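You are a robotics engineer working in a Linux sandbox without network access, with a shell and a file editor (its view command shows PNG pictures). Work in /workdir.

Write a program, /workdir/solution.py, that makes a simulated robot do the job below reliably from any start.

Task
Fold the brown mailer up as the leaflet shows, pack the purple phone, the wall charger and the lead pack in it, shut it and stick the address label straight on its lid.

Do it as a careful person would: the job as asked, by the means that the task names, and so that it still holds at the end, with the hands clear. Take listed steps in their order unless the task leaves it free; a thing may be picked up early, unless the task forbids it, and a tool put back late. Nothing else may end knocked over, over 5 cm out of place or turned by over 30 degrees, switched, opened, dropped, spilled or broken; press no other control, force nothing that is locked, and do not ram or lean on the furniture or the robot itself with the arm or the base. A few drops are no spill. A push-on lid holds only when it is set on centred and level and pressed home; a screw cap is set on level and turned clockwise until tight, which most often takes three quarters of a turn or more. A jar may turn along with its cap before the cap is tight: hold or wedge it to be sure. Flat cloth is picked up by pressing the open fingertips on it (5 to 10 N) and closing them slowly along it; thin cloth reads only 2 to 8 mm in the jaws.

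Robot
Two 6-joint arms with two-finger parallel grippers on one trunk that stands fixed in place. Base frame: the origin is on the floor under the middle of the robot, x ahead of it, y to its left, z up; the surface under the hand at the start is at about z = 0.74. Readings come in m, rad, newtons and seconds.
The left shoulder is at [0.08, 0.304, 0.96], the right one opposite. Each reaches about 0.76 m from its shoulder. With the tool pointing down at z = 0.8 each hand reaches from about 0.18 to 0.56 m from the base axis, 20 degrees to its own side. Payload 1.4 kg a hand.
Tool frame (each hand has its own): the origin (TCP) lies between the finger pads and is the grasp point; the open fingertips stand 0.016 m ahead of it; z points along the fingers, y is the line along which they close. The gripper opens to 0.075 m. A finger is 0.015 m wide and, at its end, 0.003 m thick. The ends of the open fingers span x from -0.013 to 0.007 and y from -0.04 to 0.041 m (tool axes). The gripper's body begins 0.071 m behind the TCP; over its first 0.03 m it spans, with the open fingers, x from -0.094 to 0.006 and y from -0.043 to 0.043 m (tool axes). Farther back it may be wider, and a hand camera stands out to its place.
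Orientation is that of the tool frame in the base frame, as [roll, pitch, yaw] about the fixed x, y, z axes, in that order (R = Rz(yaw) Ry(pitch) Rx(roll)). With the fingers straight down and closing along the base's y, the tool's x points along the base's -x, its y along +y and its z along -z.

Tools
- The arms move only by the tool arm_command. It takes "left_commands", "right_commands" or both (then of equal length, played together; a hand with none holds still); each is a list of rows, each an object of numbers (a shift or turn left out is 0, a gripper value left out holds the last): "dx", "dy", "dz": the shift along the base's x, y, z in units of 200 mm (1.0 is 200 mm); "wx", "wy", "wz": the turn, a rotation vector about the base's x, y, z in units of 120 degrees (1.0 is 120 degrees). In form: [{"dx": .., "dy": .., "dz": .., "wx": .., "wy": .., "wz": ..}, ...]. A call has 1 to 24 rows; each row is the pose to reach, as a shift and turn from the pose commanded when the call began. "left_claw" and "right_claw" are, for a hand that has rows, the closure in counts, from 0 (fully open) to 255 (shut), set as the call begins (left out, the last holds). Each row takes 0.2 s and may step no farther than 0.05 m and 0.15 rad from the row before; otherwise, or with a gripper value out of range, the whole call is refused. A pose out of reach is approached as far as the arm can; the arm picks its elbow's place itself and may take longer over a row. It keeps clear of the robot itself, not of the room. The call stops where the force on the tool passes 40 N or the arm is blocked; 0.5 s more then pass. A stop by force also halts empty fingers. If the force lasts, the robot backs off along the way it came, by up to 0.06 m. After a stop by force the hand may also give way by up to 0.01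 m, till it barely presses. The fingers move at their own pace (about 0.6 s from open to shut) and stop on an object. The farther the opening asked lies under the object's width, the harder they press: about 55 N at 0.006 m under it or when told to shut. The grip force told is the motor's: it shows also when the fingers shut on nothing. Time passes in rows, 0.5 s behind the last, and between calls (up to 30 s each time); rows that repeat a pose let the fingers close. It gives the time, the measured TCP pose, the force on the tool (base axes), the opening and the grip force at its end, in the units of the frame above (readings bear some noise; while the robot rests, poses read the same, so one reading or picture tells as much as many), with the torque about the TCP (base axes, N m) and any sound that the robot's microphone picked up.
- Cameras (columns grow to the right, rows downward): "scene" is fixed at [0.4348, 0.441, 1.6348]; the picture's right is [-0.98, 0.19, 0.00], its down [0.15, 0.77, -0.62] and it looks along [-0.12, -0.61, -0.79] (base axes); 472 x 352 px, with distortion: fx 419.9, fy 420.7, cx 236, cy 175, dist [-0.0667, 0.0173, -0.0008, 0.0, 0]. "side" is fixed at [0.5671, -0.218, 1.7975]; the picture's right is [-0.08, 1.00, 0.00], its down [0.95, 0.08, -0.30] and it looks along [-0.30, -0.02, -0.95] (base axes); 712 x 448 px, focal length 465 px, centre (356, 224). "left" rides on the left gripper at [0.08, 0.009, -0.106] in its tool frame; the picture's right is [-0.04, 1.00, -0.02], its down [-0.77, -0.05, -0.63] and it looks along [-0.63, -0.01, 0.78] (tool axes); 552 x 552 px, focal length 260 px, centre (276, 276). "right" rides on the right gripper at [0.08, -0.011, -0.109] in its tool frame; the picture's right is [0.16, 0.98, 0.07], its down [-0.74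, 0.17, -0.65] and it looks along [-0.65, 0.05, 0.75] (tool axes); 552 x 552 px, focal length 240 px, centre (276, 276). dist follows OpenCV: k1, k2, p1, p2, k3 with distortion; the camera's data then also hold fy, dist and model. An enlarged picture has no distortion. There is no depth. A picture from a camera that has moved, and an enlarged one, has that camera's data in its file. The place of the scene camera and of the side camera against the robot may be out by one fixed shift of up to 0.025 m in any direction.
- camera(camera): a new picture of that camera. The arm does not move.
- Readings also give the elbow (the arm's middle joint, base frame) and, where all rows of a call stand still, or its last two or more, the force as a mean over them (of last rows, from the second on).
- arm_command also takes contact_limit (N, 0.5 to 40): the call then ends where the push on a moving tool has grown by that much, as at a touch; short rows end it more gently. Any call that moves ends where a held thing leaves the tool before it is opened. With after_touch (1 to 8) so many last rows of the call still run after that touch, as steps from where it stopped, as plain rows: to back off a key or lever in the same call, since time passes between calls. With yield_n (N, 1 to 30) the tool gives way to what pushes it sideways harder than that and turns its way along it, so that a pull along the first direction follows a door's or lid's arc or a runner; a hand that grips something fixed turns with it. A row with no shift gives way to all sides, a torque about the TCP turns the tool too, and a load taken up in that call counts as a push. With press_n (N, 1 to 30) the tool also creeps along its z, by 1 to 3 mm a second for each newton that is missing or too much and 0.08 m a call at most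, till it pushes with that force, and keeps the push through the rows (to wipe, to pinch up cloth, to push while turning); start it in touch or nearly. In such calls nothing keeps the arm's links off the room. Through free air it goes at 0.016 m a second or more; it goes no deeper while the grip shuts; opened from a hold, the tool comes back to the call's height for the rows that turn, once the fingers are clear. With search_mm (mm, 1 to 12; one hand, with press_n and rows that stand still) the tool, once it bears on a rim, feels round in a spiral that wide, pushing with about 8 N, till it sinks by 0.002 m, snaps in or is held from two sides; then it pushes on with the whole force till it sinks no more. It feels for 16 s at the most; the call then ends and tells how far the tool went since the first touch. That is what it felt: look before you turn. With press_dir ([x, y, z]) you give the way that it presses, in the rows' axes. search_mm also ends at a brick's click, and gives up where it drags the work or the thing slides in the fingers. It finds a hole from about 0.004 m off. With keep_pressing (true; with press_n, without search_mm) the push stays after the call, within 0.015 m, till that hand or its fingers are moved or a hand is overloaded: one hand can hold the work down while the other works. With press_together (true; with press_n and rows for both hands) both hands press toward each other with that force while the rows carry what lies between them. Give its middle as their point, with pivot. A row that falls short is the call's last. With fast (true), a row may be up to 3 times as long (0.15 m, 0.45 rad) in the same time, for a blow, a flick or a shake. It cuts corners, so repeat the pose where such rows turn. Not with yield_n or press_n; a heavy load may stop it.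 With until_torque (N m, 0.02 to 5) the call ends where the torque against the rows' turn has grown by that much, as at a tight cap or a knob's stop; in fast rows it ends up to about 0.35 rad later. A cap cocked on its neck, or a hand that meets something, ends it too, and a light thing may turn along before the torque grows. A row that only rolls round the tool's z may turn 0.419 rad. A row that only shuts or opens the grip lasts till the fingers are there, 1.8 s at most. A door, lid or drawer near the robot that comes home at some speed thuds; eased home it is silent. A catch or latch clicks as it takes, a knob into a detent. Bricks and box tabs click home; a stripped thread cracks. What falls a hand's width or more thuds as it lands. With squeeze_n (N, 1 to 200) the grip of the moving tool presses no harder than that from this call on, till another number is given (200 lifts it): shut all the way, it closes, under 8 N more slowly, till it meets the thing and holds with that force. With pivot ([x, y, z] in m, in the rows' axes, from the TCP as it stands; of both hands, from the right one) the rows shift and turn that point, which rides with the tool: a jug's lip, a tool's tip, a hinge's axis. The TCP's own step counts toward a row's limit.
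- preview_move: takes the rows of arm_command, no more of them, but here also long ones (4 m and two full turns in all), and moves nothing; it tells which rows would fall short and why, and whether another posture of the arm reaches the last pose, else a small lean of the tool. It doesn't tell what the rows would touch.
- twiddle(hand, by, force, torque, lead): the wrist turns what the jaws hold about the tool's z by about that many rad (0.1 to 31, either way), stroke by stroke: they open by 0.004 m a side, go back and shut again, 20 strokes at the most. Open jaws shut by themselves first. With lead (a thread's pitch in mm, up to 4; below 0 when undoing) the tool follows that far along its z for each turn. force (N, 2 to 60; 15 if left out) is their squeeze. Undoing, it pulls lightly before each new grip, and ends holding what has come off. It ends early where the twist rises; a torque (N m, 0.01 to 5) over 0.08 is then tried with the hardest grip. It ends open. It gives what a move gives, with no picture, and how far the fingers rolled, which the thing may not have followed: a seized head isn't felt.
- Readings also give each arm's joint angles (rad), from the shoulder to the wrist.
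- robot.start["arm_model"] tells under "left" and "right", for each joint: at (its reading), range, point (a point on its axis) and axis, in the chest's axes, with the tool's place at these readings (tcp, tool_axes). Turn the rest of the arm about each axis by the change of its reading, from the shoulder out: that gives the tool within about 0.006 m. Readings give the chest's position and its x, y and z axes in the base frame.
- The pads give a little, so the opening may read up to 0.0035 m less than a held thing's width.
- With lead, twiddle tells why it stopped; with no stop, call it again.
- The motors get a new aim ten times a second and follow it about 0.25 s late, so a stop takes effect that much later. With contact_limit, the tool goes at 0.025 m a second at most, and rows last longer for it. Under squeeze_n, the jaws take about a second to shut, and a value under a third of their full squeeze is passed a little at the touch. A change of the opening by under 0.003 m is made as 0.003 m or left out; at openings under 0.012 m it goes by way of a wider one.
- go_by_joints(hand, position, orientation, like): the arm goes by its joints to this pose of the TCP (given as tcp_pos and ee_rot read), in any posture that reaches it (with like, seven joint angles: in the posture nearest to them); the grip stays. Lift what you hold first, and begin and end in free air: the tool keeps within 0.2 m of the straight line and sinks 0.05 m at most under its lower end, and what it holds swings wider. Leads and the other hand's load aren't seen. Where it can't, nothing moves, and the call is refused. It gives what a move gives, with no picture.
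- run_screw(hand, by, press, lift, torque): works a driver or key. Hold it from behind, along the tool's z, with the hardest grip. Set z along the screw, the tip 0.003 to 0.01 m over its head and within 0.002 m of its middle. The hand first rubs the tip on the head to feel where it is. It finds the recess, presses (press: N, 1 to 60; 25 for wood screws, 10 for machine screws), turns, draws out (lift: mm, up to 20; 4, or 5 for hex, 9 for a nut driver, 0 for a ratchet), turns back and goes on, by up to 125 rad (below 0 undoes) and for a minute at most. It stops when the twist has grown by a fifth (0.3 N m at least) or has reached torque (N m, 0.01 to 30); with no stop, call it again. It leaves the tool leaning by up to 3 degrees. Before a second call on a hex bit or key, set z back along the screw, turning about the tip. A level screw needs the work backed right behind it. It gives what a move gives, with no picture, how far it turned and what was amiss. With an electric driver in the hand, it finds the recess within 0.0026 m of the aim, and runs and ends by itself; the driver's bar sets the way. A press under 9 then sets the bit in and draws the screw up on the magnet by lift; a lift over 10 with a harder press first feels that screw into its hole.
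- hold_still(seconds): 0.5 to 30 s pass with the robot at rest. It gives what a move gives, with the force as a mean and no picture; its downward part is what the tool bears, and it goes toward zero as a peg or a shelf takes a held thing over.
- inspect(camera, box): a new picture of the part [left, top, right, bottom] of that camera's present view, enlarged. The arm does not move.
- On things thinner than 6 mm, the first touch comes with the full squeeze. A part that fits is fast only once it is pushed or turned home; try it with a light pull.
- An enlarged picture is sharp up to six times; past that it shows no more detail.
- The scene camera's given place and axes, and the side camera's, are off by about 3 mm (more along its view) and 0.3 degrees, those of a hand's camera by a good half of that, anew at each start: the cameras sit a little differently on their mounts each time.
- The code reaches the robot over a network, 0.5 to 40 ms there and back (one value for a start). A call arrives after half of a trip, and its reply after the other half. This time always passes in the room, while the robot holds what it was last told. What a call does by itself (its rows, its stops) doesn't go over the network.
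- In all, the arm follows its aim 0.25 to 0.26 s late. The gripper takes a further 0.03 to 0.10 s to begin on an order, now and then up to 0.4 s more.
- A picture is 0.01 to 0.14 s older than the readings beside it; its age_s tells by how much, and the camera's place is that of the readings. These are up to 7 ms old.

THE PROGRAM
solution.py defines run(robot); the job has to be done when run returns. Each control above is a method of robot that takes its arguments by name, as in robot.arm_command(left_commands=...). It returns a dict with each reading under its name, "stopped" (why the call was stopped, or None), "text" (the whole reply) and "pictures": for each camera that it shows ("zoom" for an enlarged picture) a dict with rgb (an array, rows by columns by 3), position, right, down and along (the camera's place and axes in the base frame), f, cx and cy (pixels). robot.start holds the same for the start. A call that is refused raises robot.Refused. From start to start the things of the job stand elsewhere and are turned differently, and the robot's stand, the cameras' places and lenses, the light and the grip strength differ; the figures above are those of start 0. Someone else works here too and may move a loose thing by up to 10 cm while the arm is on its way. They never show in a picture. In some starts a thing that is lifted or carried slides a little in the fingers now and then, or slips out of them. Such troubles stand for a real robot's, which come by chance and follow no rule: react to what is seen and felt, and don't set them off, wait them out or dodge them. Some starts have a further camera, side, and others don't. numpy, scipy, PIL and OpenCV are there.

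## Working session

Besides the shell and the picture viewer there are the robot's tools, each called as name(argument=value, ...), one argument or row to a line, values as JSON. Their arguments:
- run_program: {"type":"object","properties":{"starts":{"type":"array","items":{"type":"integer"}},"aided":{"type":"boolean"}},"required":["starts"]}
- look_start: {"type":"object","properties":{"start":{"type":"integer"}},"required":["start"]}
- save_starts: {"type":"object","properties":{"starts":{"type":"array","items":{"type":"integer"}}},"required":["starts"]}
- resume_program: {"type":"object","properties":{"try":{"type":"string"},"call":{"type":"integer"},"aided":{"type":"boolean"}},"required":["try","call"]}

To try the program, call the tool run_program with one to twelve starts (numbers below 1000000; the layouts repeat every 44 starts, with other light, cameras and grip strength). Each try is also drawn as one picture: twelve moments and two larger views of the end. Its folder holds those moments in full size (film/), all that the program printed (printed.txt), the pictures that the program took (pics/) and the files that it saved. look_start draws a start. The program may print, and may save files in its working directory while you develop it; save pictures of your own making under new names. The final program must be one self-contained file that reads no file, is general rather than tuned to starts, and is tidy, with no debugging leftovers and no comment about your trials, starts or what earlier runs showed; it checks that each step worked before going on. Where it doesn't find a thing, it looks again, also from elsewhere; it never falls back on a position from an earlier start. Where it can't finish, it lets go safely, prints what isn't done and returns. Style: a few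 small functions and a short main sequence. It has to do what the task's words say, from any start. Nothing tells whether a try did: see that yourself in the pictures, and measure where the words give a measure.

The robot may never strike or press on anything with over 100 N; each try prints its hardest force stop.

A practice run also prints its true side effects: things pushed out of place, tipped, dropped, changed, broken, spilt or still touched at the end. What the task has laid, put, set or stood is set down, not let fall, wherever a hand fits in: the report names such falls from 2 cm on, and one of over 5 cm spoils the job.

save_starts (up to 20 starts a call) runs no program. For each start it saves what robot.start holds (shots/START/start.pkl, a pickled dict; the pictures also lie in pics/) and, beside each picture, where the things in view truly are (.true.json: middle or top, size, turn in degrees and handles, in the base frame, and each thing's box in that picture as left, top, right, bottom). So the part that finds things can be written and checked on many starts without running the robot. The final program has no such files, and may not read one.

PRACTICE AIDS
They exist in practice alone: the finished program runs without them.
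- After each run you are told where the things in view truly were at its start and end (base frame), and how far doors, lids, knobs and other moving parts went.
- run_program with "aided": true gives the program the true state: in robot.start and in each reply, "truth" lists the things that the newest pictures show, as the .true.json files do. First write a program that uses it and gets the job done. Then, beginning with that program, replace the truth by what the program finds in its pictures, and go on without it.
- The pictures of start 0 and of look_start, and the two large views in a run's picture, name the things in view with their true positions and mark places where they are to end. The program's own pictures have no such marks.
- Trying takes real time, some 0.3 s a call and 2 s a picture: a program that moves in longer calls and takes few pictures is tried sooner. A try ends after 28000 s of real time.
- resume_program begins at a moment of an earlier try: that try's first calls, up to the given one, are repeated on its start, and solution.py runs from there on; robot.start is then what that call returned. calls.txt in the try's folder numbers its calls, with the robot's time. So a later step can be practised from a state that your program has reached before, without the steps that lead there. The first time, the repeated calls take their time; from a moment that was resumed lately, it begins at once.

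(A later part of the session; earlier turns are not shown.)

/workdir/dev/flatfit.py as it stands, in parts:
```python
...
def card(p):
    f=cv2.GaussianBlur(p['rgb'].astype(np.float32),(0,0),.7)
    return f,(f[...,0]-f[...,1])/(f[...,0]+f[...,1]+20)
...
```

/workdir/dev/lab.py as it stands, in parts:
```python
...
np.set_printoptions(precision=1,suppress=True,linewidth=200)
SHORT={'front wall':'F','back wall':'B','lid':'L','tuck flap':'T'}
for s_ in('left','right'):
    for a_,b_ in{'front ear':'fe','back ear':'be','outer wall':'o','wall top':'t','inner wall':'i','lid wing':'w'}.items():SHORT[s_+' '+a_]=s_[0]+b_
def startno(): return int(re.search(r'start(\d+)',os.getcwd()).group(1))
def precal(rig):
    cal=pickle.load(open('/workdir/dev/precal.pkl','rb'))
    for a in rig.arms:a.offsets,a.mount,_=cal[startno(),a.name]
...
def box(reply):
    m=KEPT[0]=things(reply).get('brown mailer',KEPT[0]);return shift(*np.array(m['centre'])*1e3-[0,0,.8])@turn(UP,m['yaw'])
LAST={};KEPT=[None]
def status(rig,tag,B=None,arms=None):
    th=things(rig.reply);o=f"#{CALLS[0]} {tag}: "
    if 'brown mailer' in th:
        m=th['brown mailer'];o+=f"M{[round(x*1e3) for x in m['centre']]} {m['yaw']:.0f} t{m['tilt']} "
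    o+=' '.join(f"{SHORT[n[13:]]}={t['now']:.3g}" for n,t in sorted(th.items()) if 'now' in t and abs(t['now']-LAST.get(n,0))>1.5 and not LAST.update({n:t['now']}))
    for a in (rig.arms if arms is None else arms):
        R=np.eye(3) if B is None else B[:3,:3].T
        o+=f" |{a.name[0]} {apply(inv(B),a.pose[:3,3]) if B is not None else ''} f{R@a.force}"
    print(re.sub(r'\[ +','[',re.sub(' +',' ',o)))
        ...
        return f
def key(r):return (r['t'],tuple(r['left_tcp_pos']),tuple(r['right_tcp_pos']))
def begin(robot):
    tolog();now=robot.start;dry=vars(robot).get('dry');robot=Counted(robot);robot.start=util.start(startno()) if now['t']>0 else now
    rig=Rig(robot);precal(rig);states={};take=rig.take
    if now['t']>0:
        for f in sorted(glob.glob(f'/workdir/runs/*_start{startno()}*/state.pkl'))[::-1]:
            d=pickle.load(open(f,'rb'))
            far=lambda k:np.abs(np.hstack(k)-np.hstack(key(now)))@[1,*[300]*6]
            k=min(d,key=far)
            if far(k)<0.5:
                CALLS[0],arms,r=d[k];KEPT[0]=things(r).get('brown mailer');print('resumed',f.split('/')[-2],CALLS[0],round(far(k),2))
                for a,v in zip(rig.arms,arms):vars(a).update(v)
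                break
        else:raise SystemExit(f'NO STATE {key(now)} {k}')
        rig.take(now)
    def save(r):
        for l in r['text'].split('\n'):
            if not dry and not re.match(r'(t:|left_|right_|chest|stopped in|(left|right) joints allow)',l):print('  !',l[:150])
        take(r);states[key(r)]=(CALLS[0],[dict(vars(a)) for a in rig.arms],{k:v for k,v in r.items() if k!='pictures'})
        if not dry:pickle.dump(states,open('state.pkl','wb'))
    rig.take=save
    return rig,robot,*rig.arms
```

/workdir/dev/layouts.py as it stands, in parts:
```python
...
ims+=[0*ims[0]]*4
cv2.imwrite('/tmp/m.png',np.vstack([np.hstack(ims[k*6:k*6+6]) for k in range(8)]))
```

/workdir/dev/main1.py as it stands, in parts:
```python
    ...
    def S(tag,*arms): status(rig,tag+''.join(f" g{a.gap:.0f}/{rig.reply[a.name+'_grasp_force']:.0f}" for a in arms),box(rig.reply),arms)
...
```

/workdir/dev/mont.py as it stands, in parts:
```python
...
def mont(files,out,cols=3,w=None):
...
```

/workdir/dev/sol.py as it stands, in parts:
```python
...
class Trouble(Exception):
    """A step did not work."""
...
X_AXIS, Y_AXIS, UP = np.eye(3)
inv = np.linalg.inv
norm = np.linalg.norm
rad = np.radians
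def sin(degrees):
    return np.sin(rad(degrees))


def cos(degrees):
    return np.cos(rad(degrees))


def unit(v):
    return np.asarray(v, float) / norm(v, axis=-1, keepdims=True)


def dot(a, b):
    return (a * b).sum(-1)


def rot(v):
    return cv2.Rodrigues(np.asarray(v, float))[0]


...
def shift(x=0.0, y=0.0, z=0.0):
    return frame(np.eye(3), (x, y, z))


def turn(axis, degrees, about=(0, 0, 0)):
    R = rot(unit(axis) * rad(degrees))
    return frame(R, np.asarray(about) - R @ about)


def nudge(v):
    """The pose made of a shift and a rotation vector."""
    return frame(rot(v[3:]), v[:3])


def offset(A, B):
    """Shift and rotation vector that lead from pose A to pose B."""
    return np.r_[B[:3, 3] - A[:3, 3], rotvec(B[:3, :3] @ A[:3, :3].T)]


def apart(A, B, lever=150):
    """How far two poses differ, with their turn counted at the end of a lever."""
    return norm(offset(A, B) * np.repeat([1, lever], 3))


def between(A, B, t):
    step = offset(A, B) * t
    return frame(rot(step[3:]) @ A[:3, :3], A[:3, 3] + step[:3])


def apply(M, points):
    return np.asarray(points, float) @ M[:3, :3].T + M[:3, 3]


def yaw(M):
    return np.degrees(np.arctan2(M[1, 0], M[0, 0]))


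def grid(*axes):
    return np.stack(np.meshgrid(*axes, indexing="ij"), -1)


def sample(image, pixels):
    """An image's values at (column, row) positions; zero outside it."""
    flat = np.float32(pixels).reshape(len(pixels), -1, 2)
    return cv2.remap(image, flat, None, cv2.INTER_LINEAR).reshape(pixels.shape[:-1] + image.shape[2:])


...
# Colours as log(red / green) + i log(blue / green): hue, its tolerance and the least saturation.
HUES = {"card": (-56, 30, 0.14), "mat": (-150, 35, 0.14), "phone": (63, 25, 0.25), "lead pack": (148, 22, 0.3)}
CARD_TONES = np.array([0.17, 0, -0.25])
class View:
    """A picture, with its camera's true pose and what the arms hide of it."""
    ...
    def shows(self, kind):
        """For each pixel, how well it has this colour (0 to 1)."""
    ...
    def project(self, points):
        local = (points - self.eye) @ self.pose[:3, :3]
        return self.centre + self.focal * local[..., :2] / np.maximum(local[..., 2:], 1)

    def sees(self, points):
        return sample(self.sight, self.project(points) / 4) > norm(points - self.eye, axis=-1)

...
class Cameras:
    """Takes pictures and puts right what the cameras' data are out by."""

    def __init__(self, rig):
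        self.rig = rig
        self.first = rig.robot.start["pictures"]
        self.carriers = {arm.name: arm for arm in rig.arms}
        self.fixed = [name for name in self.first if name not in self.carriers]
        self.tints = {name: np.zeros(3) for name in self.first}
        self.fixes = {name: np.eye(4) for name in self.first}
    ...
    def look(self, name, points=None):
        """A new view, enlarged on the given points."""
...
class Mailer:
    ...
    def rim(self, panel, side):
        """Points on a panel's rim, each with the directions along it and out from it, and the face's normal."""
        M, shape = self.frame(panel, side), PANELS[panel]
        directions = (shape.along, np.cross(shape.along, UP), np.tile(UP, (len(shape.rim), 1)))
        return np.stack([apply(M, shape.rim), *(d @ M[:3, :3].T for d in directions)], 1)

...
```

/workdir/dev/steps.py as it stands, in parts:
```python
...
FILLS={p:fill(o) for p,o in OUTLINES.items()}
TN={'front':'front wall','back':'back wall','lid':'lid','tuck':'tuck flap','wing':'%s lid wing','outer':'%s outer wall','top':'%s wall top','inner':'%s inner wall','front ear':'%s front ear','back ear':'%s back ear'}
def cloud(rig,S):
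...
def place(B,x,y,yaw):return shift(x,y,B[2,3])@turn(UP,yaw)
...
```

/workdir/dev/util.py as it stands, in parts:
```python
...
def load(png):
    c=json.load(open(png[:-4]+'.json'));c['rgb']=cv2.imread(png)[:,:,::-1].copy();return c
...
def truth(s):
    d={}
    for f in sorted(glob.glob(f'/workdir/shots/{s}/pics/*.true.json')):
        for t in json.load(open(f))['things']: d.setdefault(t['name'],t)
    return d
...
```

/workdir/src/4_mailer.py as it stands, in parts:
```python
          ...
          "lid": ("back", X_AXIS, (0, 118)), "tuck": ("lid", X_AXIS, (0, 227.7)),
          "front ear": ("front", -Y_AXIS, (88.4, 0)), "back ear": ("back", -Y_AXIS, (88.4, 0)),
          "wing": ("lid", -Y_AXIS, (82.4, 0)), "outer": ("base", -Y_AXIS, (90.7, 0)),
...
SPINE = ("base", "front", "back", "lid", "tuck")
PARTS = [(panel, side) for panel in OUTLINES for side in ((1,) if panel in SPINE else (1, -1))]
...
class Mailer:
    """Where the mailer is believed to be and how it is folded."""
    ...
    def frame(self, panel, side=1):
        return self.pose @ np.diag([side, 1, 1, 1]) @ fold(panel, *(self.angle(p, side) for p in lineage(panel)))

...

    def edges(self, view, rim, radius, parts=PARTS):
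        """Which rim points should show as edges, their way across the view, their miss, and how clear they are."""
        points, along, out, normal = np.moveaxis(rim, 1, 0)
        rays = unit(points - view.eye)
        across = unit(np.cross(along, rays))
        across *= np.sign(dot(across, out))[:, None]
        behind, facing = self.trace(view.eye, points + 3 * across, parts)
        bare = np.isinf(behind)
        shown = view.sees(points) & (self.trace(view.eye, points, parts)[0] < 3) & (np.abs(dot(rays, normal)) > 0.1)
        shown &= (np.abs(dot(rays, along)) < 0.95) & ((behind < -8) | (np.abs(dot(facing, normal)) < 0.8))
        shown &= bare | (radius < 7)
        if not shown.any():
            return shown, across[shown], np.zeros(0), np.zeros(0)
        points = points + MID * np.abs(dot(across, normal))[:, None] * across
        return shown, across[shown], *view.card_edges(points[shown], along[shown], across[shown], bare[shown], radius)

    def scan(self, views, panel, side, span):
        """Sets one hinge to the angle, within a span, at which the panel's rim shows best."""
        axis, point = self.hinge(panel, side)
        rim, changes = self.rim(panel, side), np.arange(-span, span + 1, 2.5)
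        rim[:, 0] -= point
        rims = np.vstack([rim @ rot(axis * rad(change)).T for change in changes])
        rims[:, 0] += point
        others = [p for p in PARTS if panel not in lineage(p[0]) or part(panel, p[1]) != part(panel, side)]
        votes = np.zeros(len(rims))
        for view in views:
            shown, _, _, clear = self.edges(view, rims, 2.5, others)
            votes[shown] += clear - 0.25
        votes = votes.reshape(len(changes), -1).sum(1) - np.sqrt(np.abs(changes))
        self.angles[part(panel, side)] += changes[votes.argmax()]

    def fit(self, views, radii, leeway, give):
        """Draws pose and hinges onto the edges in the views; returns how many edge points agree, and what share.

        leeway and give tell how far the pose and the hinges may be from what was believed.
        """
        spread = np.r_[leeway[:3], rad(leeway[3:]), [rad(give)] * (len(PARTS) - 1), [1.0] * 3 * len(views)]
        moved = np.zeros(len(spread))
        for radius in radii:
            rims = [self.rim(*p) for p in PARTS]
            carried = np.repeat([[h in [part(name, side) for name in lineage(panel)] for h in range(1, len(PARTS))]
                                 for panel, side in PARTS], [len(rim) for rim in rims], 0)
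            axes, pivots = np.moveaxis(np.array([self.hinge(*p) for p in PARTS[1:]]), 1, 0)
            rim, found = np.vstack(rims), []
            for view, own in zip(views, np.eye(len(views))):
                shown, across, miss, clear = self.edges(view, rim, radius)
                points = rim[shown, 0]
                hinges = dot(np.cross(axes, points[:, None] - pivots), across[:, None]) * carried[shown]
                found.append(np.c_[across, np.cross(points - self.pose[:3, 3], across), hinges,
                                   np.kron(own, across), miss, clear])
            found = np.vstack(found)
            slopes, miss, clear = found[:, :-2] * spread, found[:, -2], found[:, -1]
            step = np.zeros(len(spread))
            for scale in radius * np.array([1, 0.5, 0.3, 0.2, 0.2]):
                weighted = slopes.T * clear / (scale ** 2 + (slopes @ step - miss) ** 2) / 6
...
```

```bash
cd /workdir && cat > src/2_arms.py <<'E'
# ---------------------------------------------------------------- arms

JOINTS = [0, 1, 3, 4, 5, 6]
TIP = shift(z=16)
STIFFNESS = np.array([80, 80, 80, 10, 10, 10.0])
FRICTION = np.array([7, 4, 6, 9, 10, 10]) * 1e-3
FRICTION_PER_NM = np.array([0, 1.85, 2, 10, 8, 0]) * 1e-3
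DROOP = np.array([0, -3, -3, 0, 0, 0]) * 1e-3
FLEX = np.array([0, 1, 1, 5, 1, 0]) * 1e-3
BACKLASH = np.array([4, 1.2, 0.5, 0.9, 1.1, 1.2]) * 1e-3
LINK_MASS = np.array([1.4, 1.0, 0.45, 0.4, 0.7])
PACE = np.array([1.6, 1.6, 1.2, 1, 1, 0.8])
NO_PUSH = np.zeros(3)
# The hand as balls: x, y, z, radius.
FINGER = np.array([(x, r - 2, -h, r) for h, r, xs in ((3, 4, [0]), (20, 6, [0, -20]), (40, 8, [0, -20, -38]),
                                                      (66, 11, [-3, -28, -55, -82])) for x in xs])
PALM = np.array([(x, y, -89, 13) for x in (-84, -56, -28, -2) for y in (-35, 0, 35)]
                + [(-44, 0, z, 31) for z in (-120, -150, -182)]
                + [(10, 0, -122, 9), (45, 0, -122, 9), (84, 0, -126, 20)])


class Arm:
    """One arm. Poses are those of the point between the fingertips."""

    def __init__(self, start, name):
        model = start["arm_model"][name]
        chest = np.array(start["chest position"])
        self.name = name
        self.side = 1 if name == "right" else -1
        self.zero = np.array(model["at"])[JOINTS]
        self.low, self.high = np.array(model["range"])[JOINTS].T
        self.points = (np.array(model["point"])[JOINTS] + chest) * 1e3
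        self.axes = unit(np.array(model["axis"])[JOINTS])
        axes = Rotation.from_matrix(np.array(model["tool_axes"]).T).as_matrix()
        self.tool = frame(axes, (np.array(model["tcp"]) + chest) * 1e3) @ TIP
        self.offsets, self.mount = np.zeros(6), np.eye(4)
        self.read(start)
        self.sent, self.adrift = self.tcp, False
        self.aim = self.wanted = self.q
        self.way, self.push = np.zeros(6), NO_PUSH

    def read(self, reply):
        R = Rotation.from_euler("xyz", reply[self.name + "_ee_rot"]).as_matrix()
        self.tcp = frame(R, np.array(reply[self.name + "_tcp_pos"]) * 1e3)
        self.q = self.inverse(self.tcp @ TIP)[0]
        self.gap = reply[self.name + "_finger_gap"] * 1e3
        self.squeeze = reply[self.name + "_grasp_force"]

    def chain(self, q):
        """The tip's pose by the joint angles, with each joint's axis and a point on it."""
        R, p, axes, points = np.eye(3), np.zeros(3), [], []
        for axis, point, angle in zip(self.axes, self.points, q - self.zero):
            axes.append(R @ axis)
            points.append(R @ point + p)
            R = R @ rot(axis * angle)
            p = points[-1] - R @ point
        return frame(R, p) @ self.tool, np.array(axes), np.array(points)

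    def inverse(self, pose):
        """Joint angles for a tip pose, with the elbow up, and by how much it is out of reach."""
        wrist = apply(pose, (-44, 0, -182.3)) - (60, -300.1 * self.side, 960)
        heading = np.arctan2(wrist[1], wrist[0])
        axes = rot(-heading * UP) @ pose[:3, :3]
        pitch, swivel = np.arctan2(axes[0, 2], axes[2, 2]) % (2 * np.pi), -np.arcsin(np.clip(axes[1, 2], -1, 1))
        roll = (rot(pitch * Y_AXIS) @ rot(swivel * X_AXIS)).T @ axes[:, 0]
        out, up = norm(wrist[:2]) - 20 - 74 * np.sin(pitch), wrist[2] - 74 * np.cos(pitch)
        span = np.clip(np.hypot(out, up), 20, 510)
        elbow = np.arccos((span ** 2 - 264 ** 2 - 252.3 ** 2) / (2 * 264 * 252.3))
        shoulder = np.arctan2(out, up) - np.arctan2(252.3 * np.sin(elbow), 264 + 252.3 * np.cos(elbow))
        elbow += 0.2404
        q = (self.side * heading, shoulder, elbow, pitch - shoulder - elbow,
             np.pi / 2 + self.side * swivel, self.side * np.arctan2(roll[1], roll[0]))
        return np.array(q), np.hypot(out, up) - 510

    def levers(self, q):
        """Torque on each joint for a force at the tip."""
        M, axes, points = self.chain(q)
        return np.cross(axes, M[:3, 3] - points) * 1e-3

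    def weight(self, q):
        """Torque of the arm's own weight on each joint."""
        M, axes, p = self.chain(q)
        centres = np.array([*(p[1:4] + p[2:5]) / 2, p[5], apply(M, (-44, 0, -116))])
        borne = np.triu(np.tile(LINK_MASS, (6, 1)), -1)
        moments = borne @ centres - borne.sum(1)[:, None] * p
        return 9.81e-3 * (moments[:, 0] * axes[:, 1] - moments[:, 1] * axes[:, 0])

    def sag(self, q, way=0):
        """What load and play add to the motors' angles."""
        return FLEX * self.weight(q) - BACKLASH * way

    @property
    def links(self):
        return self.q + self.sag(self.q, np.clip((self.aim - self.q) / 0.008, -1, 1))

    def forward(self, links):
        return self.mount @ self.chain(links + self.offsets)[0]

    @property
    def pose(self):
        return self.forward(self.links)

    @property
    def goal(self):
        return self.forward(self.wanted + self.sag(self.wanted))

    @property
    def force(self):
        """What the fingertips press with, by how far the joints fall short."""
        scale = 1 / (STIFFNESS * (FRICTION + FRICTION_PER_NM * np.abs(self.weight(self.q))))
        torque = STIFFNESS * (self.wanted - self.q)
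        return self.push + np.linalg.lstsq(self.levers(self.q) * scale[:, None], torque * scale, rcond=None)[0]

    def solve(self, goal):
        """Motor angles for a true pose, and about how many mm of reach are to spare."""
        q, miss = self.inverse(inv(self.mount) @ goal)
        q = q - self.offsets - self.sag(q)
        return q, min(-miss, 200 * np.minimum(q - self.low, self.high - q).min())

    def posture(self, goal):
        q, spare = self.solve(goal)
        if spare < -6:
            raise Trouble(f"the {self.name} hand is {-spare:.0f} mm short of its goal")
        return q

    def balls(self, q, gap):
        """Centres and radii of balls that fill the hand and the arm."""
        M, _, p = self.chain(q + self.offsets)
        finger = FINGER + (0, gap / 2, 0, 0)
        parts = np.vstack([finger, finger * (1, -1, 1, 1), PALM])
        centres = np.vstack([apply(M, parts[:, :3]), p[4], np.linspace(p[3], p[2], 6), np.linspace(p[2], p[1], 6)[1:4]])
        return apply(self.mount, centres), np.r_[parts[:, 3], 42, 42, 32, 32, 36, 45, 50, 40, 36, 36]

    def command(self, q, push):
        """The TCP pose to send so that the soft, sticky joints come to q and press with push."""
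        levers = self.levers(q)
        torque = levers @ push
        self.way = np.clip(self.way + (q - self.wanted) / 0.002 + levers @ (push - self.push) / 0.2, -1, 1)
        band = FRICTION + FRICTION_PER_NM * np.abs(self.weight(q) - torque) + BACKLASH
        aim = q + 0.9 * band * self.way + DROOP + torque / STIFFNESS
        self.wanted, self.push = q, push
        self.aim = np.clip(aim, self.low + 0.005, self.high - 0.005)
        return self.chain(self.aim)[0] @ inv(TIP)


def hand(point, camera, lean=0.0, toward=0.0):
    """Fingers down at a point, the camera's side at one azimuth, the wrist leaning toward another."""
    return shift(*point) @ turn((-sin(toward), cos(toward), 0), lean) @ turn(UP, camera) @ turn(X_AXIS, 180)


def down(newtons):
    return -newtons * UP


def off_body(points):
    """Distance from the beam that carries the arms."""
    return np.hypot(np.maximum(points[:, 0] - 145, 0), np.maximum(np.abs(points[:, 2] - 820) - 30, 0))


def curve(start, end, bows, step):
    """Joint angles along a smooth path that bows away from the straight one."""
    knots = np.linspace(start, end, 4) + np.vstack([np.zeros(6), bows, np.zeros(6)])
    count = 4 + int(norm(np.diff(knots, axis=0) * PACE, axis=1).sum() / step)
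    t = (1 - np.cos(np.pi * np.arange(1, count + 1) / count)) / 2
    return np.array([(1 - t) ** 3, 3 * t * (1 - t) ** 2, 3 * t * t * (1 - t), t ** 3]).T @ knots


class Rig:
    """Both arms, moved along joint paths."""

    def __init__(self, robot):
        self.robot = robot
        self.left, self.right = self.arms = [Arm(robot.start, name) for name in ("left", "right")]
        self.table = 740.0
        self.clicks = 0

    def arm(self, side):
        return self.arms[side > 0]

    def take(self, reply):
        self.clicks += reply["text"].count("click")
        for arm in self.arms:
            arm.read(reply)

    def restate(self, arm):
        """Sends the commanded pose outright: rows only count from the last one, which a stop changes."""
        angles = Rotation.from_matrix(arm.sent[:3, :3]).as_euler("xyz")
        self.take(self.robot.go_by_joints(hand=arm.name, position=list(arm.sent[:3, 3] / 1e3),
                                          orientation=list(angles), like=list(np.insert(arm.aim, 2, 0))))
        arm.adrift = False

    def play(self, paths, settle=1, gap=None, **options):
        """Runs, for each arm, a list of (joint angles, push); the fingers go to the gap as it begins."""
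        count = max(map(len, paths.values())) + settle
        for arm in paths:
            if gap is not None:
                options[arm.name + "_claw"] = int(round(255 * (1 - min(gap, 75) / 75)))
            if not arm.push.any():
                arm.way = np.clip(arm.way + (arm.wanted - arm.q) / 0.002, -1, 1)
        first, stops = 0, 0
        while first < count:
            rows = range(first, min(first + 24, count))
            for arm, path in paths.items():
                poses = [arm.command(*path[min(i, len(path) - 1)]) for i in rows]
                steps = [offset(arm.sent, pose) / np.repeat([200, rad(120)], 3) for pose in poses]
                options[arm.name + "_commands"] = [dict(zip("dx dy dz wx wy wz".split(), s.tolist())) for s in steps]
                arm.sent = poses[-1]
            reply = self.robot.arm_command(fast=True, **options)
            self.take(reply)
            first = rows.stop
            if reply["stopped"] or "out of reach" in reply["text"]:
                for arm in self.arms if "now the measured one" in reply["text"] else list(paths):
                    arm.sent, arm.adrift = arm.tcp, True
                    paths.setdefault(arm, [(arm.wanted, arm.push)])
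                stops += 1
                slipped = re.search(r"row (\d+).*left the tool", reply["stopped"] or "")
                if stops > 2 or not slipped:
                    for arm in paths:
                        arm.wanted, arm.aim, arm.push = arm.q, arm.q, NO_PUSH
                    raise Trouble(reply["stopped"] or "a pose was out of reach")
                first = rows.start + int(slipped.group(1)) - 1

    def move(self, routes, speed=80.0, settle=1, **options):
        """Straight lines through poses, or (pose, push) pairs; the arms keep in step."""
        paths = {arm: [] for arm in routes}
        last = {arm: (arm.goal, arm.push) for arm in routes}
        for i in range(max(map(len, routes.values()))):
            stops = {arm: route[min(i, len(route) - 1)] for arm, route in routes.items()}
            stops = {arm: stop if isinstance(stop, tuple) else (stop, NO_PUSH) for arm, stop in stops.items()}
            count = 1
            for arm, (pose, push) in stops.items():
                way = offset(last[arm][0], pose)
                count = max(count, norm(way[:3]) / (0.2 * speed), norm(way[3:]) / 0.15, norm(push - last[arm][1]) / 3)
            for (arm, (pose, push)), t in product(stops.items(), np.linspace(0, 1, int(np.ceil(count)) + 1)[1:]):
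                paths[arm].append((arm.posture(between(last[arm][0], pose, t)), last[arm][1] * (1 - t) + push * t))
            last = stops
        self.play(paths, settle, **options)

    def grip(self, gap, *arms, settle=2, **options):
        self.play({arm: [(arm.wanted, arm.push)] for arm in arms}, settle, gap, **options)

    def room(self, arm, gap, obstacles):
        """A function that tells by how much a posture stays clear of everything."""
        things = cKDTree(obstacles)
        other = self.arm(-arm.side)
        others, widths = other.balls(other.q, other.gap)

        def clearance(q):
            if (q < arm.low - 0.04).any() or (q > arm.high + 0.04).any():
                return -100
            centres, radii = arm.balls(q, gap)
            arms = (norm(centres[:, None] - others, axis=2) - widths).min(1) - 15
            free = [things.query(centres)[0], centres[:, 2] - self.table, off_body(centres) - 20, arms]
            return (np.min(free, 0) - radii).min()
        return clearance

    def swing(self, arm, goal, obstacles, gap=None):
        """Through free air, by the joints and round whatever is in the way."""
        if arm.adrift:
            self.restate(arm)
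        clearance = self.room(arm, max(arm.gap, gap or 0), obstacles)
        start, end = arm.wanted, arm.posture(goal)
        ends = np.array([clearance(start), clearance(end)]) - 2
        random, least = np.random.default_rng(0), np.inf
        for spread in np.linspace(0, 1, 150):
            bows = spread * (random.normal(0, 0.8, (2, 6)) / PACE + (0, -0.5, -0.3, 0, 0, 0))
            path = curve(start, end, bows, 0.07)
            needed = np.minimum((ends + 40 * norm((path[:, None] - (start, end)) * PACE, axis=2)).min(1), 30)
            lack = max(need - clearance(q) for q, need in zip(path, needed))
            if lack < least:
                least, best = lack, bows
            if least <= 10 * spread:
                break
        if least > 25:
            raise Trouble(f"the {arm.name} arm finds no free way")
        self.play({arm: [(q, NO_PUSH) for q in curve(start, end, best, 0.17)]}, 2, gap)


E
cat > src/5_survey.py <<'E'
# ---------------------------------------------------------------- finding things

TABLE_CELLS = grid(np.arange(0, 900, 3), np.arange(-720, 600, 3), [0.0])[:, :, 0]
BLANK_MIDDLE = shift(y=70)
BLANK = Mailer(np.eye(4)).points()
# Colour, length, width and height of the things to pack, in the order in which they are stacked.
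ITEMS = {"phone": ("phone", 112, 48, 15), "lead pack": ("lead pack", 70, 48, 16), "charger": ("white", 56, 34, 16)}
LABEL_HEIGHT = 75
# How far an arm's joint offsets, its mount (shift, tilt) and its camera's seat may be from what is read.
ARM_ERRORS = np.r_[0.02, 0.008, 0.008, [0.03] * 3, [7] * 3, 0.006, 0.008, [2.5] * 3, [0.002] * 3]


def disc(radius):
    return cv2.getStructuringElement(cv2.MORPH_ELLIPSE, (2 * int(radius) + 1,) * 2)


def from_above(views, colour, cells):
    """How much each cell has a colour, in the views that see it."""
    seen = [view.sees(cells) for view in views]
    shown = [sample(view.shows(colour), view.project(cells)) for view in views]
    return np.float32(np.sum(np.multiply(seen, shown), 0) / np.maximum(np.sum(seen, 0), 1))


def find_blank(view, height):
    """The flat blank's rough pose in one view, and how well it matches (up to 2)."""
    cells = TABLE_CELLS[::2, ::2] + height * UP
    evidence = from_above([view], "card", cells) - from_above([view], "mat", cells)
    best = (-np.inf, None)
    for angle in range(0, 360, 4):
        turned = turn(UP, angle) @ inv(BLANK_MIDDLE)
        shape = np.zeros((97, 97), np.float32)
        shape[tuple(np.int32(apply(turned, BLANK)[:, :2].T / 6 + 48.5))] = 1
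        shape = cv2.morphologyEx(shape, cv2.MORPH_CLOSE, np.ones((3, 3)))
        around = cv2.dilate(shape, disc(3)) - shape
        _, score, _, at = cv2.minMaxLoc(cv2.filter2D(evidence, -1, shape / shape.sum() - around / around.sum()))
        if score > best[0]:
            best = score, shift(*cells[at[::-1]]) @ turned
    return best


def fit_blank(view, pose):
    """The flat blank's exact pose as one view has it, or None."""
    blank = Mailer(pose)
    count, share = blank.fit([view], (45, 30, 18, 10, 7, 7), (40, 40, 20, 4, 4, 8), 0.001, outline=True)
    return blank.pose if count > 90 and share > 0.55 else None


def find_block(views, cells, colour, length, width):
    """The pose, with x along it, of the patch of a colour that is most like a rectangle of this size, or None."""
    step = norm(cells[1, 0] - cells[0, 0])
    patches = np.uint8(from_above(views, colour, cells) > 0.55)
    patches = cv2.morphologyEx(patches, cv2.MORPH_CLOSE, disc(4 / step))
    cv2.drawContours(patches, cv2.findContours(patches, cv2.RETR_EXTERNAL, cv2.CHAIN_APPROX_NONE)[0], -1, 1, -1)
    if colour == "white":
        patches = cv2.morphologyEx(patches, cv2.MORPH_OPEN, disc(width / 5 / step))
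    best = (0.4, None)
    for contour in cv2.findContours(patches, cv2.RETR_EXTERNAL, cv2.CHAIN_APPROX_NONE)[0]:
        points = np.float32(cells[contour[:, 0, 1], contour[:, 0, 0]])
        centre, sides, angle = cv2.minAreaRect(points[:, :2].copy())
        error = norm((np.sort(sides) + step) / (width, length) - 1)
        if error < best[0]:
            best = error, shift(*centre, points[0, 2]) @ turn(UP, angle + 90 * (sides[1] > sides[0]))
    return best[1]


def sighting_poses(rig, arm, seat, target, obstacles, count=9):
    """Poses, as unlike each other as may be, from which the hand's camera sees a target past the fingers."""
    random, clearance, options = np.random.default_rng(0), rig.room(arm, 0, obstacles), []
    for camera, lean, toward, distance in random.uniform((0, 0, 0, 290), (360, 55, 360, 380), (2500, 4)):
        pose = hand(target, camera, lean, toward) @ shift(*-apply(seat, distance * unit((0, -0.3, 1))))
        q, spare = arm.solve(pose)
        if spare > 25 and (pose @ seat)[2, 3] - target[2] > 0.72 * distance and clearance(q) > 45:
            options.append((pose, q))
    chosen = options[:1]
    while options and len(chosen) < count:
        chosen.append(max(options, key=lambda option: min(norm(option[1] - q) for _, q in chosen)))
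    return [pose for pose, q in sorted(chosen, key=lambda option: option[1][5])]


def calibrate(cameras, sightings, blank):
    """Fits the arms' errors to sightings of the blank; returns the blank's pose and each sighting's misfit."""
    def placed(errors):
        return shift(*errors[-4:-1] * 100) @ blank @ turn(UP, errors[-1] * 30)

    def misfits(errors):
        for arm, own in zip(cameras.rig.arms, errors[:-4].reshape(2, -1) * ARM_ERRORS):
            arm.offsets = own[:6]
            arm.mount = shift(*arm.points[0]) @ nudge(np.r_[own[6:10], own[10] - 0.012, 0]) @ shift(*-arm.points[0])
            cameras.fixes[arm.name] = nudge(own[11:])
        truly = placed(errors)
        return np.array([offset(arm.forward(links) @ cameras.seats[arm.name] @ cameras.fixes[arm.name], truly @ eye)
                         for arm, links, eye in sightings]) * np.repeat([1, 300], 3)

    errors = least_squares(lambda e: np.r_[misfits(e).ravel(), 0.35 * e], np.zeros(2 * len(ARM_ERRORS) + 4),
                           loss="soft_l1", max_nfev=15).x
    return placed(errors), norm(misfits(errors), axis=1)


E
python3 - <<'E'
p='/workdir/src/4_mailer.py';s=open(p).read()
s=s.replace("def edges(self, view, rim, radius, parts=PARTS):","def edges(self, view, rim, radius, outline=False, parts=PARTS):").replace("shown &= bare | (radius < 7)","shown &= bare | (not outline)")
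s=s.replace("self.edges(view, rims, 2.5, others)","self.edges(view, rims, 2.5, parts=others)").replace("def fit(self, views, radii, leeway, give):","def fit(self, views, radii, leeway, give, outline=False):").replace("self.edges(view, rim, radius)\n","self.edges(view, rim, radius, outline)\n")
open(p,'w').write(s)
p='/workdir/src/5_survey.py';s=open(p).read().replace("(45, 30, 18, 10, 7, 7)","(45, 30, 18, 10, 5, 3, 2)");open(p,'w').write(s)
E
./build; ./py <<'E'
from sol import *
import pickle,util,time
np.set_printoptions(precision=1,suppress=True,linewidth=200)
pre=pickle.load(open('dev/precal.pkl','rb'))
for st in(4,8,11):
    s0,log=pickle.load(open(f'runs/007_start{st}/log.pkl','rb'))
    class Rb:
        start=util.start(st)
        def inspect(s,camera,box):return dict(s.now,pictures={'zoom':s.now['pictures'][camera]})
    r=Rb();rig=Rig(r);C=Cameras(rig);r.now=r.start;T=util.truth(st)['brown mailer'];TB=shift(*np.array(T['centre'])*1e3-(0,0,.8))@turn(UP,T['yaw'])
    t=time.time();F=[]
    for n in C.first:
        v=C.look(n);sc,p=find_blank(v,740);q=fit_blank(v,p);F.append((sc,p));print(n,round(sc,2),offset(TB,p)*np.repeat([1,57],3),q is not None)
    print('t',time.time()-t);B=max(F,key=lambda f:f[0])[1];S=[];o='';t=time.time()
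    for name,a,b,qc in log:
        r.now=dict(a,pictures={name:b});arm=C.carriers[name]
        arm.aim=arm.inverse(frame(qc[:3,:3],qc[:3,3]*1e3)@TIP)[0] if qc.ndim==2 else qc
        v=C.look(name);p=fit_blank(v,B);o+='x.'[p is None]
        if p is not None:S.append((arm,arm.links,inv(p)@v.pose))
    print(o,time.time()-t);t=time.time()
    B2,e=calibrate(C,S,B);print(e,offset(TB,B2)*np.repeat([1,57],3),time.time()-t)
    for a in rig.arms:print((a.offsets-pre[st,a.name][0])*1e3)
E
```

```text
scene 1.0 [ 7.1 32.2 -2.2  0.   0.  -2. ] True
right 0.62 [-0.6  9.6 -2.2  0.   0.   2. ] True
left 0.46 [-4.9 -3.8 -2.2  0.   0.  -2. ] True
side 1.69 [-0.6  3.6 -2.2  0.   0.   2. ] True
t 1.1138248443603516
xxxxxxxxxxxxxxxxxxxxxxxxxxxxxxxxxxxxxxxxxxxx 3.4945859909057617
[1.  0.8 1.8 0.9 0.5 1.  0.9 1.  1.4 0.9 0.9 0.8 1.2 0.7 0.5 1.3 1.2 1.1 1.5 0.5 1.  0.8 1.2 1.4 0.8 1.7 0.7 0.9 1.2 0.9 1.  0.7 0.8 1.  1.2 0.7 0.7 1.  0.8 0.6 0.7 1.2 0.8 0.7] [-0.2  0.6  2.4  0.   0.   0.2] 2.3344855308532715
[-4.   3.  -0.6 -1.5 -1.  -0.4]
[ 3.   1.5  0.6 -0.7 -0.7  0.6]
scene 0.88 [ -3.6 -10.7  -1.2   0.    0.   -2. ] True
right 1.24 [ 8.4 13.3 -1.2  0.   0.  -2. ] True
left 1.0 [-21.6  -4.7  -1.2   0.    0.   -2. ] True
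side 1.01 [-4.   2.4 -1.2  0.   0.   2. ] True
t 1.013059377670288
xxxxxxxxxxxxxxxxxxxxxxxx.xxxx...xx.xx.xxxx.x 3.4421842098236084
[ 1.8  1.2  1.9  1.6  2.3  1.7  1.1  1.3  1.4  1.4  0.8  1.5  1.5  1.7  2.2  0.9  1.8  1.5  0.7  2.   0.8  2.1  2.2  1.9  0.5 18.2  1.2  2.   2.8  1.7  2.4  1.4  1.6  2.   2.2  2.4  1.5] [-1.8 -3.6  0.9  0.   0.  -0.4] 1.9312858581542969
[10.   7.6  3.7 -6.2 -0.6  2. ]
[-11.6  15.8   7.1 -19.4  -0.1  -4.7]
scene 1.58 [-12.9  -0.1   0.8   0.    0.    0. ] True
right 1.22 [-12.9  -6.1   0.8   0.    0.    0. ] True
left 1.2 [-0.9 -6.1  0.8  0.   0.   0. ] True
side 0.94 [-0.9  5.9  0.8  0.   0.   0. ] True
t 1.0400221347808838
xxxxxxxxxxxxxxxxxxxxxxxxxxxxxxxxxxxxxxxxxxxx 3.541963815689087
[2.1 1.  2.1 1.5 2.4 2.6 1.4 1.4 1.7 1.2 0.7 0.6 2.7 1.5 1.  1.3 1.6 0.8 1.4 1.9 1.1 1.2 2.4 2.  2.1 1.4 2.9 1.8 1.5 1.6 1.8 2.1 1.5 2.8 2.6 1.8 1.4 2.6 1.4 1.9 0.9 3.  2.2 1.5] [ 0.6 -1.   1.6  0.   0.   0.1] 3.0196211338043213
[-2.6 -0.9 -1.5 -2.8  3.  -0.9]
[ 3.4  3.8  5.2  0.4 -9.4  4.1]
```

```bash
cd /workdir && cat > /tmp/t1.py <<'E'
from sol import *
import pickle,util,time,flatfit,mont
np.set_printoptions(precision=2,suppress=True,linewidth=200)
bad=[]
for st in(4,8,11):
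    s0,log=pickle.load(open(f'runs/007_start{st}/log.pkl','rb'))
    class Rb:
        start=util.start(st)
        def inspect(s,camera,box):return dict(s.now,pictures={'zoom':s.now['pictures'][camera]})
    r=Rb();rig=Rig(r);C=Cameras(rig);r.now=r.start;T=util.truth(st)['brown mailer'];B=shift(*np.array(T['centre'])*1e3-(0,0,.8))@turn(UP,T['yaw'])
    S=[];S2=[];res=[]
    for name,a,b,qc in log:
        r.now=dict(a,pictures={name:b});arm=C.carriers[name]
        arm.aim=arm.inverse(frame(qc[:3,:3],qc[:3,3]*1e3)@TIP)[0] if qc.ndim==2 else qc
        v=C.look(name);p=fit_blank(v,B)
        if p is None:bad.append(b['rgb'][:,:,::-1])
        else:
            S.append((arm,arm.links,inv(p)@v.pose));M=shift(z=-1.6)@inv(p)@v.pose;M[:3,3]/=1e3;M=flatfit.fit(b,M)[0];M[:3,3]*=1e3;S2.append((arm,arm.links,shift(z=1.6)@M))
            m=Mailer(p);rim=np.vstack([m.rim(*q) for q in PARTS]);sh,ac,miss,cl=m.edges(v,rim,2,True);x=np.full(len(rim),np.nan);x[sh]=np.where(cl>.3,miss,np.nan);res.append(x)
    for s in(S,S2):B2,e=calibrate(C,s,B);print(st,np.median(e))
    d=np.array([offset(a[2],b[2]) for a,b in zip(S,S2)])*np.repeat([1,1e3],3);print(np.median(d,0),np.median(np.abs(d),0),np.nanmedian(np.abs(res)))
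mont.mont(bad[:4],'/tmp/m.png',4,300)
E
./py /tmp/t1.py
```

```text
4 0.9400234813321796
4 0.8850778352515457
[-0.03  0.06 -0.04 -0.06 -0.15 -0.03] [0.1  0.12 0.06 0.3  0.34 0.16] 0.09345594257687345
8 1.1154423586090425
8 1.0784472301714783
[-0.08  0.07 -0.11  0.   -0.2  -0.09] [0.11 0.14 0.12 0.31 0.34 0.22] 0.12221261371690298
11 1.0722783249498942
11 1.1648635606826523
[ 0.05  0.   -0.32  0.45  0.39  0.03] [0.24 0.16 0.32 0.53 0.73 0.39] 0.121359527192024
```

View /tmp/m.png

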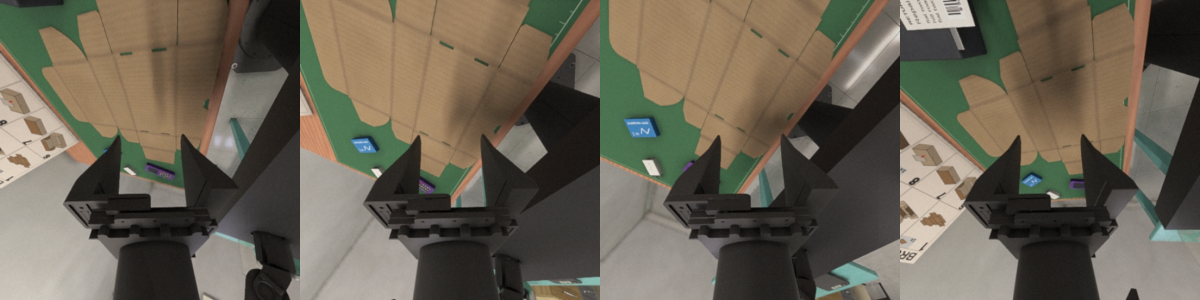

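```bash
cd /workdir && df -h . | tail -1; du -sh runs; python3 - <<'E'
p='/workdir/src/5_survey.py';s=open(p).read()
s=s.replace("""    count, share = blank.fit([view], (45, 30, 18, 10, 5, 3, 2), (40, 40, 20, 4, 4, 8), 0.001, outline=True)
""","""    for radii in ((45, 30, 18, 10), (5, 3), (2,), (2,)):
        count, share = blank.fit([view], radii, (40, 40, 20, 4, 4, 8), 0.001, outline=True)
""");open(p,'w').write(s)
E
cat > src/6_bench.py <<'E'
# ---------------------------------------------------------------- the work place

def block(pose, length, width, height):
    """Points that fill a block about a pose."""
    return apply(pose, grid(*(np.linspace(-s / 2, s / 2, int(s / 10) + 2) for s in (length, width, height))).reshape(-1, 3))


class Bench(Rig):
    """The robot with what it knows of its work place."""

    def __init__(self, robot):
        super().__init__(robot)
        self.cameras = Cameras(self)
        self.box = self.label = self.mat = None
        self.items = {}
        self.fixtures = np.vstack([block(shift(400, 0, self.table + 70), 500, 1200, 0),
                                   block(shift(590, 0, self.table + 200), 0, 1200, 300)])

    def obstacles(self):
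        items = [block(pose, *ITEMS[name][1:]) for name, pose in self.items.items()]
        return np.vstack([self.fixtures, *items] + ([self.box.points()] if self.box else []))

    def go(self, arm, goal, gap=None):
        self.swing(arm, goal, self.obstacles(), gap)

    def stand_by(self, *arms, lean=8, spread=250):
        """Takes arms up and aside, to where their cameras overlook the table."""
        for arm in arms or self.arms:
            goal = hand((290, -spread * arm.side, 1070), 180 + 25 * arm.side, lean, 180)
            if apart(arm.goal, goal) > 2:
                self.go(arm, goal, 20)

    def overview(self, **stance):
        self.stand_by(**stance)
        table = block(shift(450, -80, self.table), 750, 1100, 0)
        return [self.cameras.look(name, table if name in self.cameras.fixed else None) for name in self.cameras.first]

    def inside_mat(self, points):
        """How far points lie inside the mat's edge."""
        inward = unit(np.roll(self.mat, -1, 0) - self.mat) @ [[0, 1], [-1, 0]]
        return (points[..., :2] @ inward.T - dot(self.mat, inward)).min(-1)

    def measure(self, *doubtful, tilted=False):
        """Fits the mailer to new pictures; doubtful hinges, as (panel, side), are sought widely."""
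        box, cameras = self.box, self.cameras
        around = np.vstack([box.points()[::5] + 35 * axis for axis in (X_AXIS, -X_AXIS, Y_AXIS, -Y_AXIS)])
        views = [cameras.look(name, around if name in cameras.fixed else None) for name in cameras.first]
        return box.track(views, self.table, doubtful, tilted)


def locate_blank(bench):
    for stance in ({}, {"lean": 25, "spread": 160}, {"lean": -5, "spread": 400}):
        score, pose = max((find_blank(view, bench.table) for view in bench.overview(**stance)), key=lambda f: f[0])
        if score > 1.1:
            return pose
    raise Trouble("the flat mailer was not found")


def sight_blank(cameras, name, blank):
    """Where a camera is against the blank, or None; its colours are balanced on the card."""
    view = cameras.look(name, apply(blank, BLANK * 1.2) if name in cameras.fixed else None)
    seen = fit_blank(view, blank)
    if seen is not None:
        points = apply(seen, BLANK)
        tones = sample(view.tones, view.project(points[view.sees(points)]))
        cameras.tints[name] = cameras.tints[name] + np.median(tones, 0) - CARD_TONES
        return inv(seen) @ view.pose


def calibrate_on_blank(bench):
    """Looks at the flat blank from many sides to learn where the hands and cameras truly are."""
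    cameras, blank, sightings = bench.cameras, locate_blank(bench), []
    for arm in bench.arms:
        target = (blank @ BLANK_MIDDLE)[:3, 3]
        for pose in sighting_poses(bench, arm, cameras.seats[arm.name], target, bench.obstacles()):
            bench.go(arm, pose, 4)
            eye = sight_blank(cameras, arm.name, blank)
            if eye is not None:
                sightings.append((arm, arm.links, eye))
        bench.stand_by(arm)
    blank, misfits = calibrate(cameras, sightings, blank) if sightings else (blank, [])
    good = [arm for (arm, _, _), misfit in zip(sightings, misfits) if misfit < 3]
    if min(map(good.count, bench.arms)) < 6:
        raise Trouble("the arms could not be calibrated")
    for name in cameras.fixed:
        eye = sight_blank(cameras, name, blank)
        if eye is not None:
            cameras.fixes[name] = inv(cameras.seats[name]) @ blank @ eye
    bench.box, bench.table = Mailer(blank), blank[2, 3]


def survey(bench):
    """Maps the mat, the things to pack, the label, and what must not be touched."""
    views = bench.overview(lean=28) + bench.overview(lean=0)


E
cat >> src/4_mailer.py <<'E'
E
cat > dev/harness.py <<'E'
# dev harness: logging against the truth, state saving for resumes
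import sys,os,re,pickle,glob,time,copy,traceback
import numpy as np,sol
from sol import *
np.set_printoptions(precision=1,suppress=True,linewidth=220)
TN={'front':'front wall','back':'back wall','lid':'lid','tuck':'tuck flap','wing':'%s lid wing','outer':'%s outer wall','top':'%s wall top','inner':'%s inner wall','front ear':'%s front ear','back ear':'%s back ear'}
AB={'front':'F','back':'B','lid':'L','tuck':'T','wing':'w','outer':'o','top':'t','inner':'i','front ear':'fe','back ear':'be'}
NAMES=[None]+['brown mailer '+TN[p].replace('%s','right' if s>0 else 'left') for p,s in PARTS[1:]]
SHORT=[None]+[('' if p in SPINE else 'r' if s>0 else 'l')+AB[p] for p,s in PARTS[1:]]
class G:calls=0;pics=0;truth={};stamp={};shown=np.zeros(len(PARTS));W=np.zeros(3);t=0;key=None;bench=None;verbose=True;looks=[];states={}
def tpose(n='brown mailer'):
    t=G.truth.get(n);return None if t is None else shift(*np.array(t['centre'])*1e3+G.W)@turn(UP,t['yaw'])
def tangles():return np.array([0]+[G.truth.get(n,{}).get('now',0) for n in NAMES[1:]],float)
def fmt(v):return ' '.join(f'{x:.0f}' for x in v)
def tstate():
    a=tangles();m=G.truth.get('brown mailer')
    if not m:return ''
    o=f"[{fmt(tpose()[:2,3])} {m['yaw']:.0f}"+(f" t{m['tilt']}" if m.get('tilt',0)>1 else '')+'] '
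    for i in range(1,len(a)):
        if abs(a[i]-G.shown[i])>2.5:o+=f'{SHORT[i]}={a[i]:.0f} ';G.shown[i]=a[i]
    return o
def where():
    f=[f for f in traceback.extract_stack() if f.filename.endswith('sol.py') and f.lineno>STEP0];return '.'.join(x.name[:9] for x in f[-2:-1])+(f"/{f[-1].name[:10]}{f[-1].lineno-getattr(getattr(sol,f[-1].name,None),'__code__',tpose.__code__).co_firstlineno}" if f else '')
STEP0=sol.locate_blank.__code__.co_firstlineno
def key(r):return (r['t'],*r['left_tcp_pos'],*r['right_tcp_pos'])
class Robot:
    def __init__(s,r):s.r=r;s.start=r.start;s.Refused=r.Refused;s.note(r.start)
    def note(s,r):
        for t in r.get('truth',[]):G.truth[t['name']]=t;G.stamp[t['name']]=G.calls
        G.t=r['t'];G.key=key(r)
    def __getattr__(s,k):
        def f(**o):
            G.calls+=1;r=getattr(s.r,k)(**o);s.note(r)
            for p in r.get('pictures',{}).values():p['n']=G.pics;G.pics+=1
            if k not in('inspect','camera'):
                for l in r['text'].split('\n'):
                    if not re.match(r'(t:|left_|right_|chest|(left|right) joints allow)',l):print('  !',l[:110])
            return r
        return f
def wrap(owner,name):
    def deco(g):
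        f=getattr(owner,name);setattr(owner,name,lambda *a,**k:g(f,*a,**k))
    return deco
@wrap(View,'__init__')
def _(f,self,picture,pose,tint,balls):
    f(self,picture,pose,tint,balls);self.args=({k:v for k,v in picture.items() if k!='rgb'},pose,tint,balls)
@wrap(Rig,'play')
def _(f,self,paths,*a,**k):
    arms=list(paths)
    try:f(self,paths,*a,**k)
    finally:
        old=G.__dict__.get('line');s=tstate();free=any(x.name=='swing' for x in traceback.extract_stack());G.line=s.split(']')[0]+'] '
        if G.verbose and self.box and not(free and s==old):
            print(f"#{G.calls} {where()}{' go' if free else ''} {s[len(old):] if old and s.startswith(old) else s}"+''.join(f"|{a.name[0]} g{a.gap:.0f}/{a.squeeze:.0f} f{fmt(self.box.pose[:3,:3].T@a.force)} " for a in arms).replace('-0 ','0 '))
def keep(kind,views,**o):
    G.looks.append(dict(kind=kind,views=[v.args for v in views],truth=copy.deepcopy(G.truth),fresh={n for n,c in G.stamp.items() if c>G.calls-len(views)},W=G.W,call=G.calls,where=where(),**o));pickle.dump(G.looks,open('looks.pkl','wb'))
def boxerr(box,fresh):
    if 'brown mailer' not in G.truth:return f'[{fmt(box.pose[:2,3])} {yaw(box.pose):.0f}] {fmt(box.angles[1:])}'
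    T=tpose();e=box.angles-tangles()
    return (f"e{fmt(box.pose[:2,3]-T[:2,3])} {(yaw(box.pose)-yaw(T)+180)%360-180:.0f} " if 'brown mailer' in fresh else '')+' '.join(f'{SHORT[i]}{e[i]:+.0f}' for i in range(1,len(e)) if abs(e[i])>4 and NAMES[i] in fresh)
if hasattr(Mailer,'track'):
  @wrap(Mailer,'track')
  def _(f,self,views,*a):
    keep('track',views,box=(self.pose,self.angles.copy()),args=a);t=time.process_time();r=f(self,views,*a)
    print(f"#{G.calls} {where()} LOOK{len(G.looks)-1} {tstate()}: {boxerr(self,G.looks[-1]['fresh'])} q{r:.2f}");return r
@wrap(Bench,'overview')
def _(f,self,**k):
    v=f(self,**k);keep('overview',v,table=self.table,box=self.box and (self.box.pose,self.box.angles));return v
@wrap(sol,'calibrate')
def _(f,cameras,sightings,blank):
    B,e=f(cameras,sightings,blank);G.W=np.zeros(3);T=tpose()
    if T is not None:G.W=B[:3,3]+(0,0,.8)-T[:3,3]
    print('cal',len(e),f'{np.median(e):.1f} {e.max():.1f} W',G.W);return B,e
def save(bench,name):
    r=bench.robot;bench.robot=None;G.states[G.key]=(name,G.calls,G.W,copy.deepcopy(G.truth),pickle.dumps(bench));bench.robot=r;pickle.dump(G.states,open('state.pkl','wb'))
def load(data,robot):
    b=pickle.loads(data);b.robot=robot
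    return b
def begin(robot):
    sys.stdout=open('log.txt','w',buffering=1);now=robot.start;robot=Robot(robot)
    if now['t']==0:
        b=Bench(robot)
        for p in b.cameras.first.values():p['rgb']=np.zeros(p['rgb'].shape[:2]+(0,))
        return b
    st=re.search(r'start(\d+)',os.getcwd()).group(1);far=lambda k:np.abs(np.subtract(k,key(now)))@[1,*[300]*6];best=9e9
    for f in sorted(glob.glob(f'/workdir/runs/*_start{st}/looks.pkl')+glob.glob(f'/workdir/runs/*_start{st}/new'))[::-1]:
        f=os.path.dirname(f)+'/state.pkl'
        if not os.path.exists(f):continue
        d=pickle.load(open(f,'rb'));k=min(d,key=far);best=min(best,far(k))
        if far(k)<1:
            name,G.calls,G.W,tr,data=d[k];G.truth={**tr,**G.truth};print('resumed',f.split('/')[-2],name,G.calls,round(far(k),2));b=load(data,robot);b.take(now);return b
    raise SystemExit(f'NO STATE {best}')
def steps(robot,text):
    b=begin(robot);open('new','w')
    try:
        for s in text.split(';'):
            s=s.strip();name,*args=s.split(' ',1);t=time.time()
            eval(f"{name}(b,{''.join(args)})",vars(sol),dict(b=b));save(b,s);print(f'== #{G.calls} {s} t{G.t:.0f} {tstate()}')
    except Trouble as e:print('TROUBLE',e);save(b,'trouble')
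    except Exception:print(traceback.format_exc()[-700:])
def views_of(run,look):
    fs=sorted((f for f in glob.glob(f'/workdir/runs/{run}/pics/*.png') if '/000_' not in f),key=lambda f:int(os.path.basename(f).split('_')[0]))
    return [View(dict(p,rgb=cv2.imread(fs[p['n']])[:,:,::-1]),*a) for p,*a in look['views']]
def looks_of(run):return pickle.load(open(f'/workdir/runs/{run}/looks.pkl','rb'))
E
cat > do <<'E'
#!/bin/bash
# usage: ./do "step;step args" [quiet]   builds and makes solution.py a runner of these steps
/workdir/build
cat > /workdir/solution.py <<F
import sys;sys.path.insert(0,'/workdir/dev')
import harness
def run(robot):
    harness.G.verbose=$([ -z "$2" ] && echo True || echo False)
    harness.steps(robot,"""$1""")
F
E
chmod +x do; ./do "calibrate_on_blank;survey"; ./py -c "import harness"
```

```text
/dev/vda        252G  2.5G   79G   3% /
653M	runs
```

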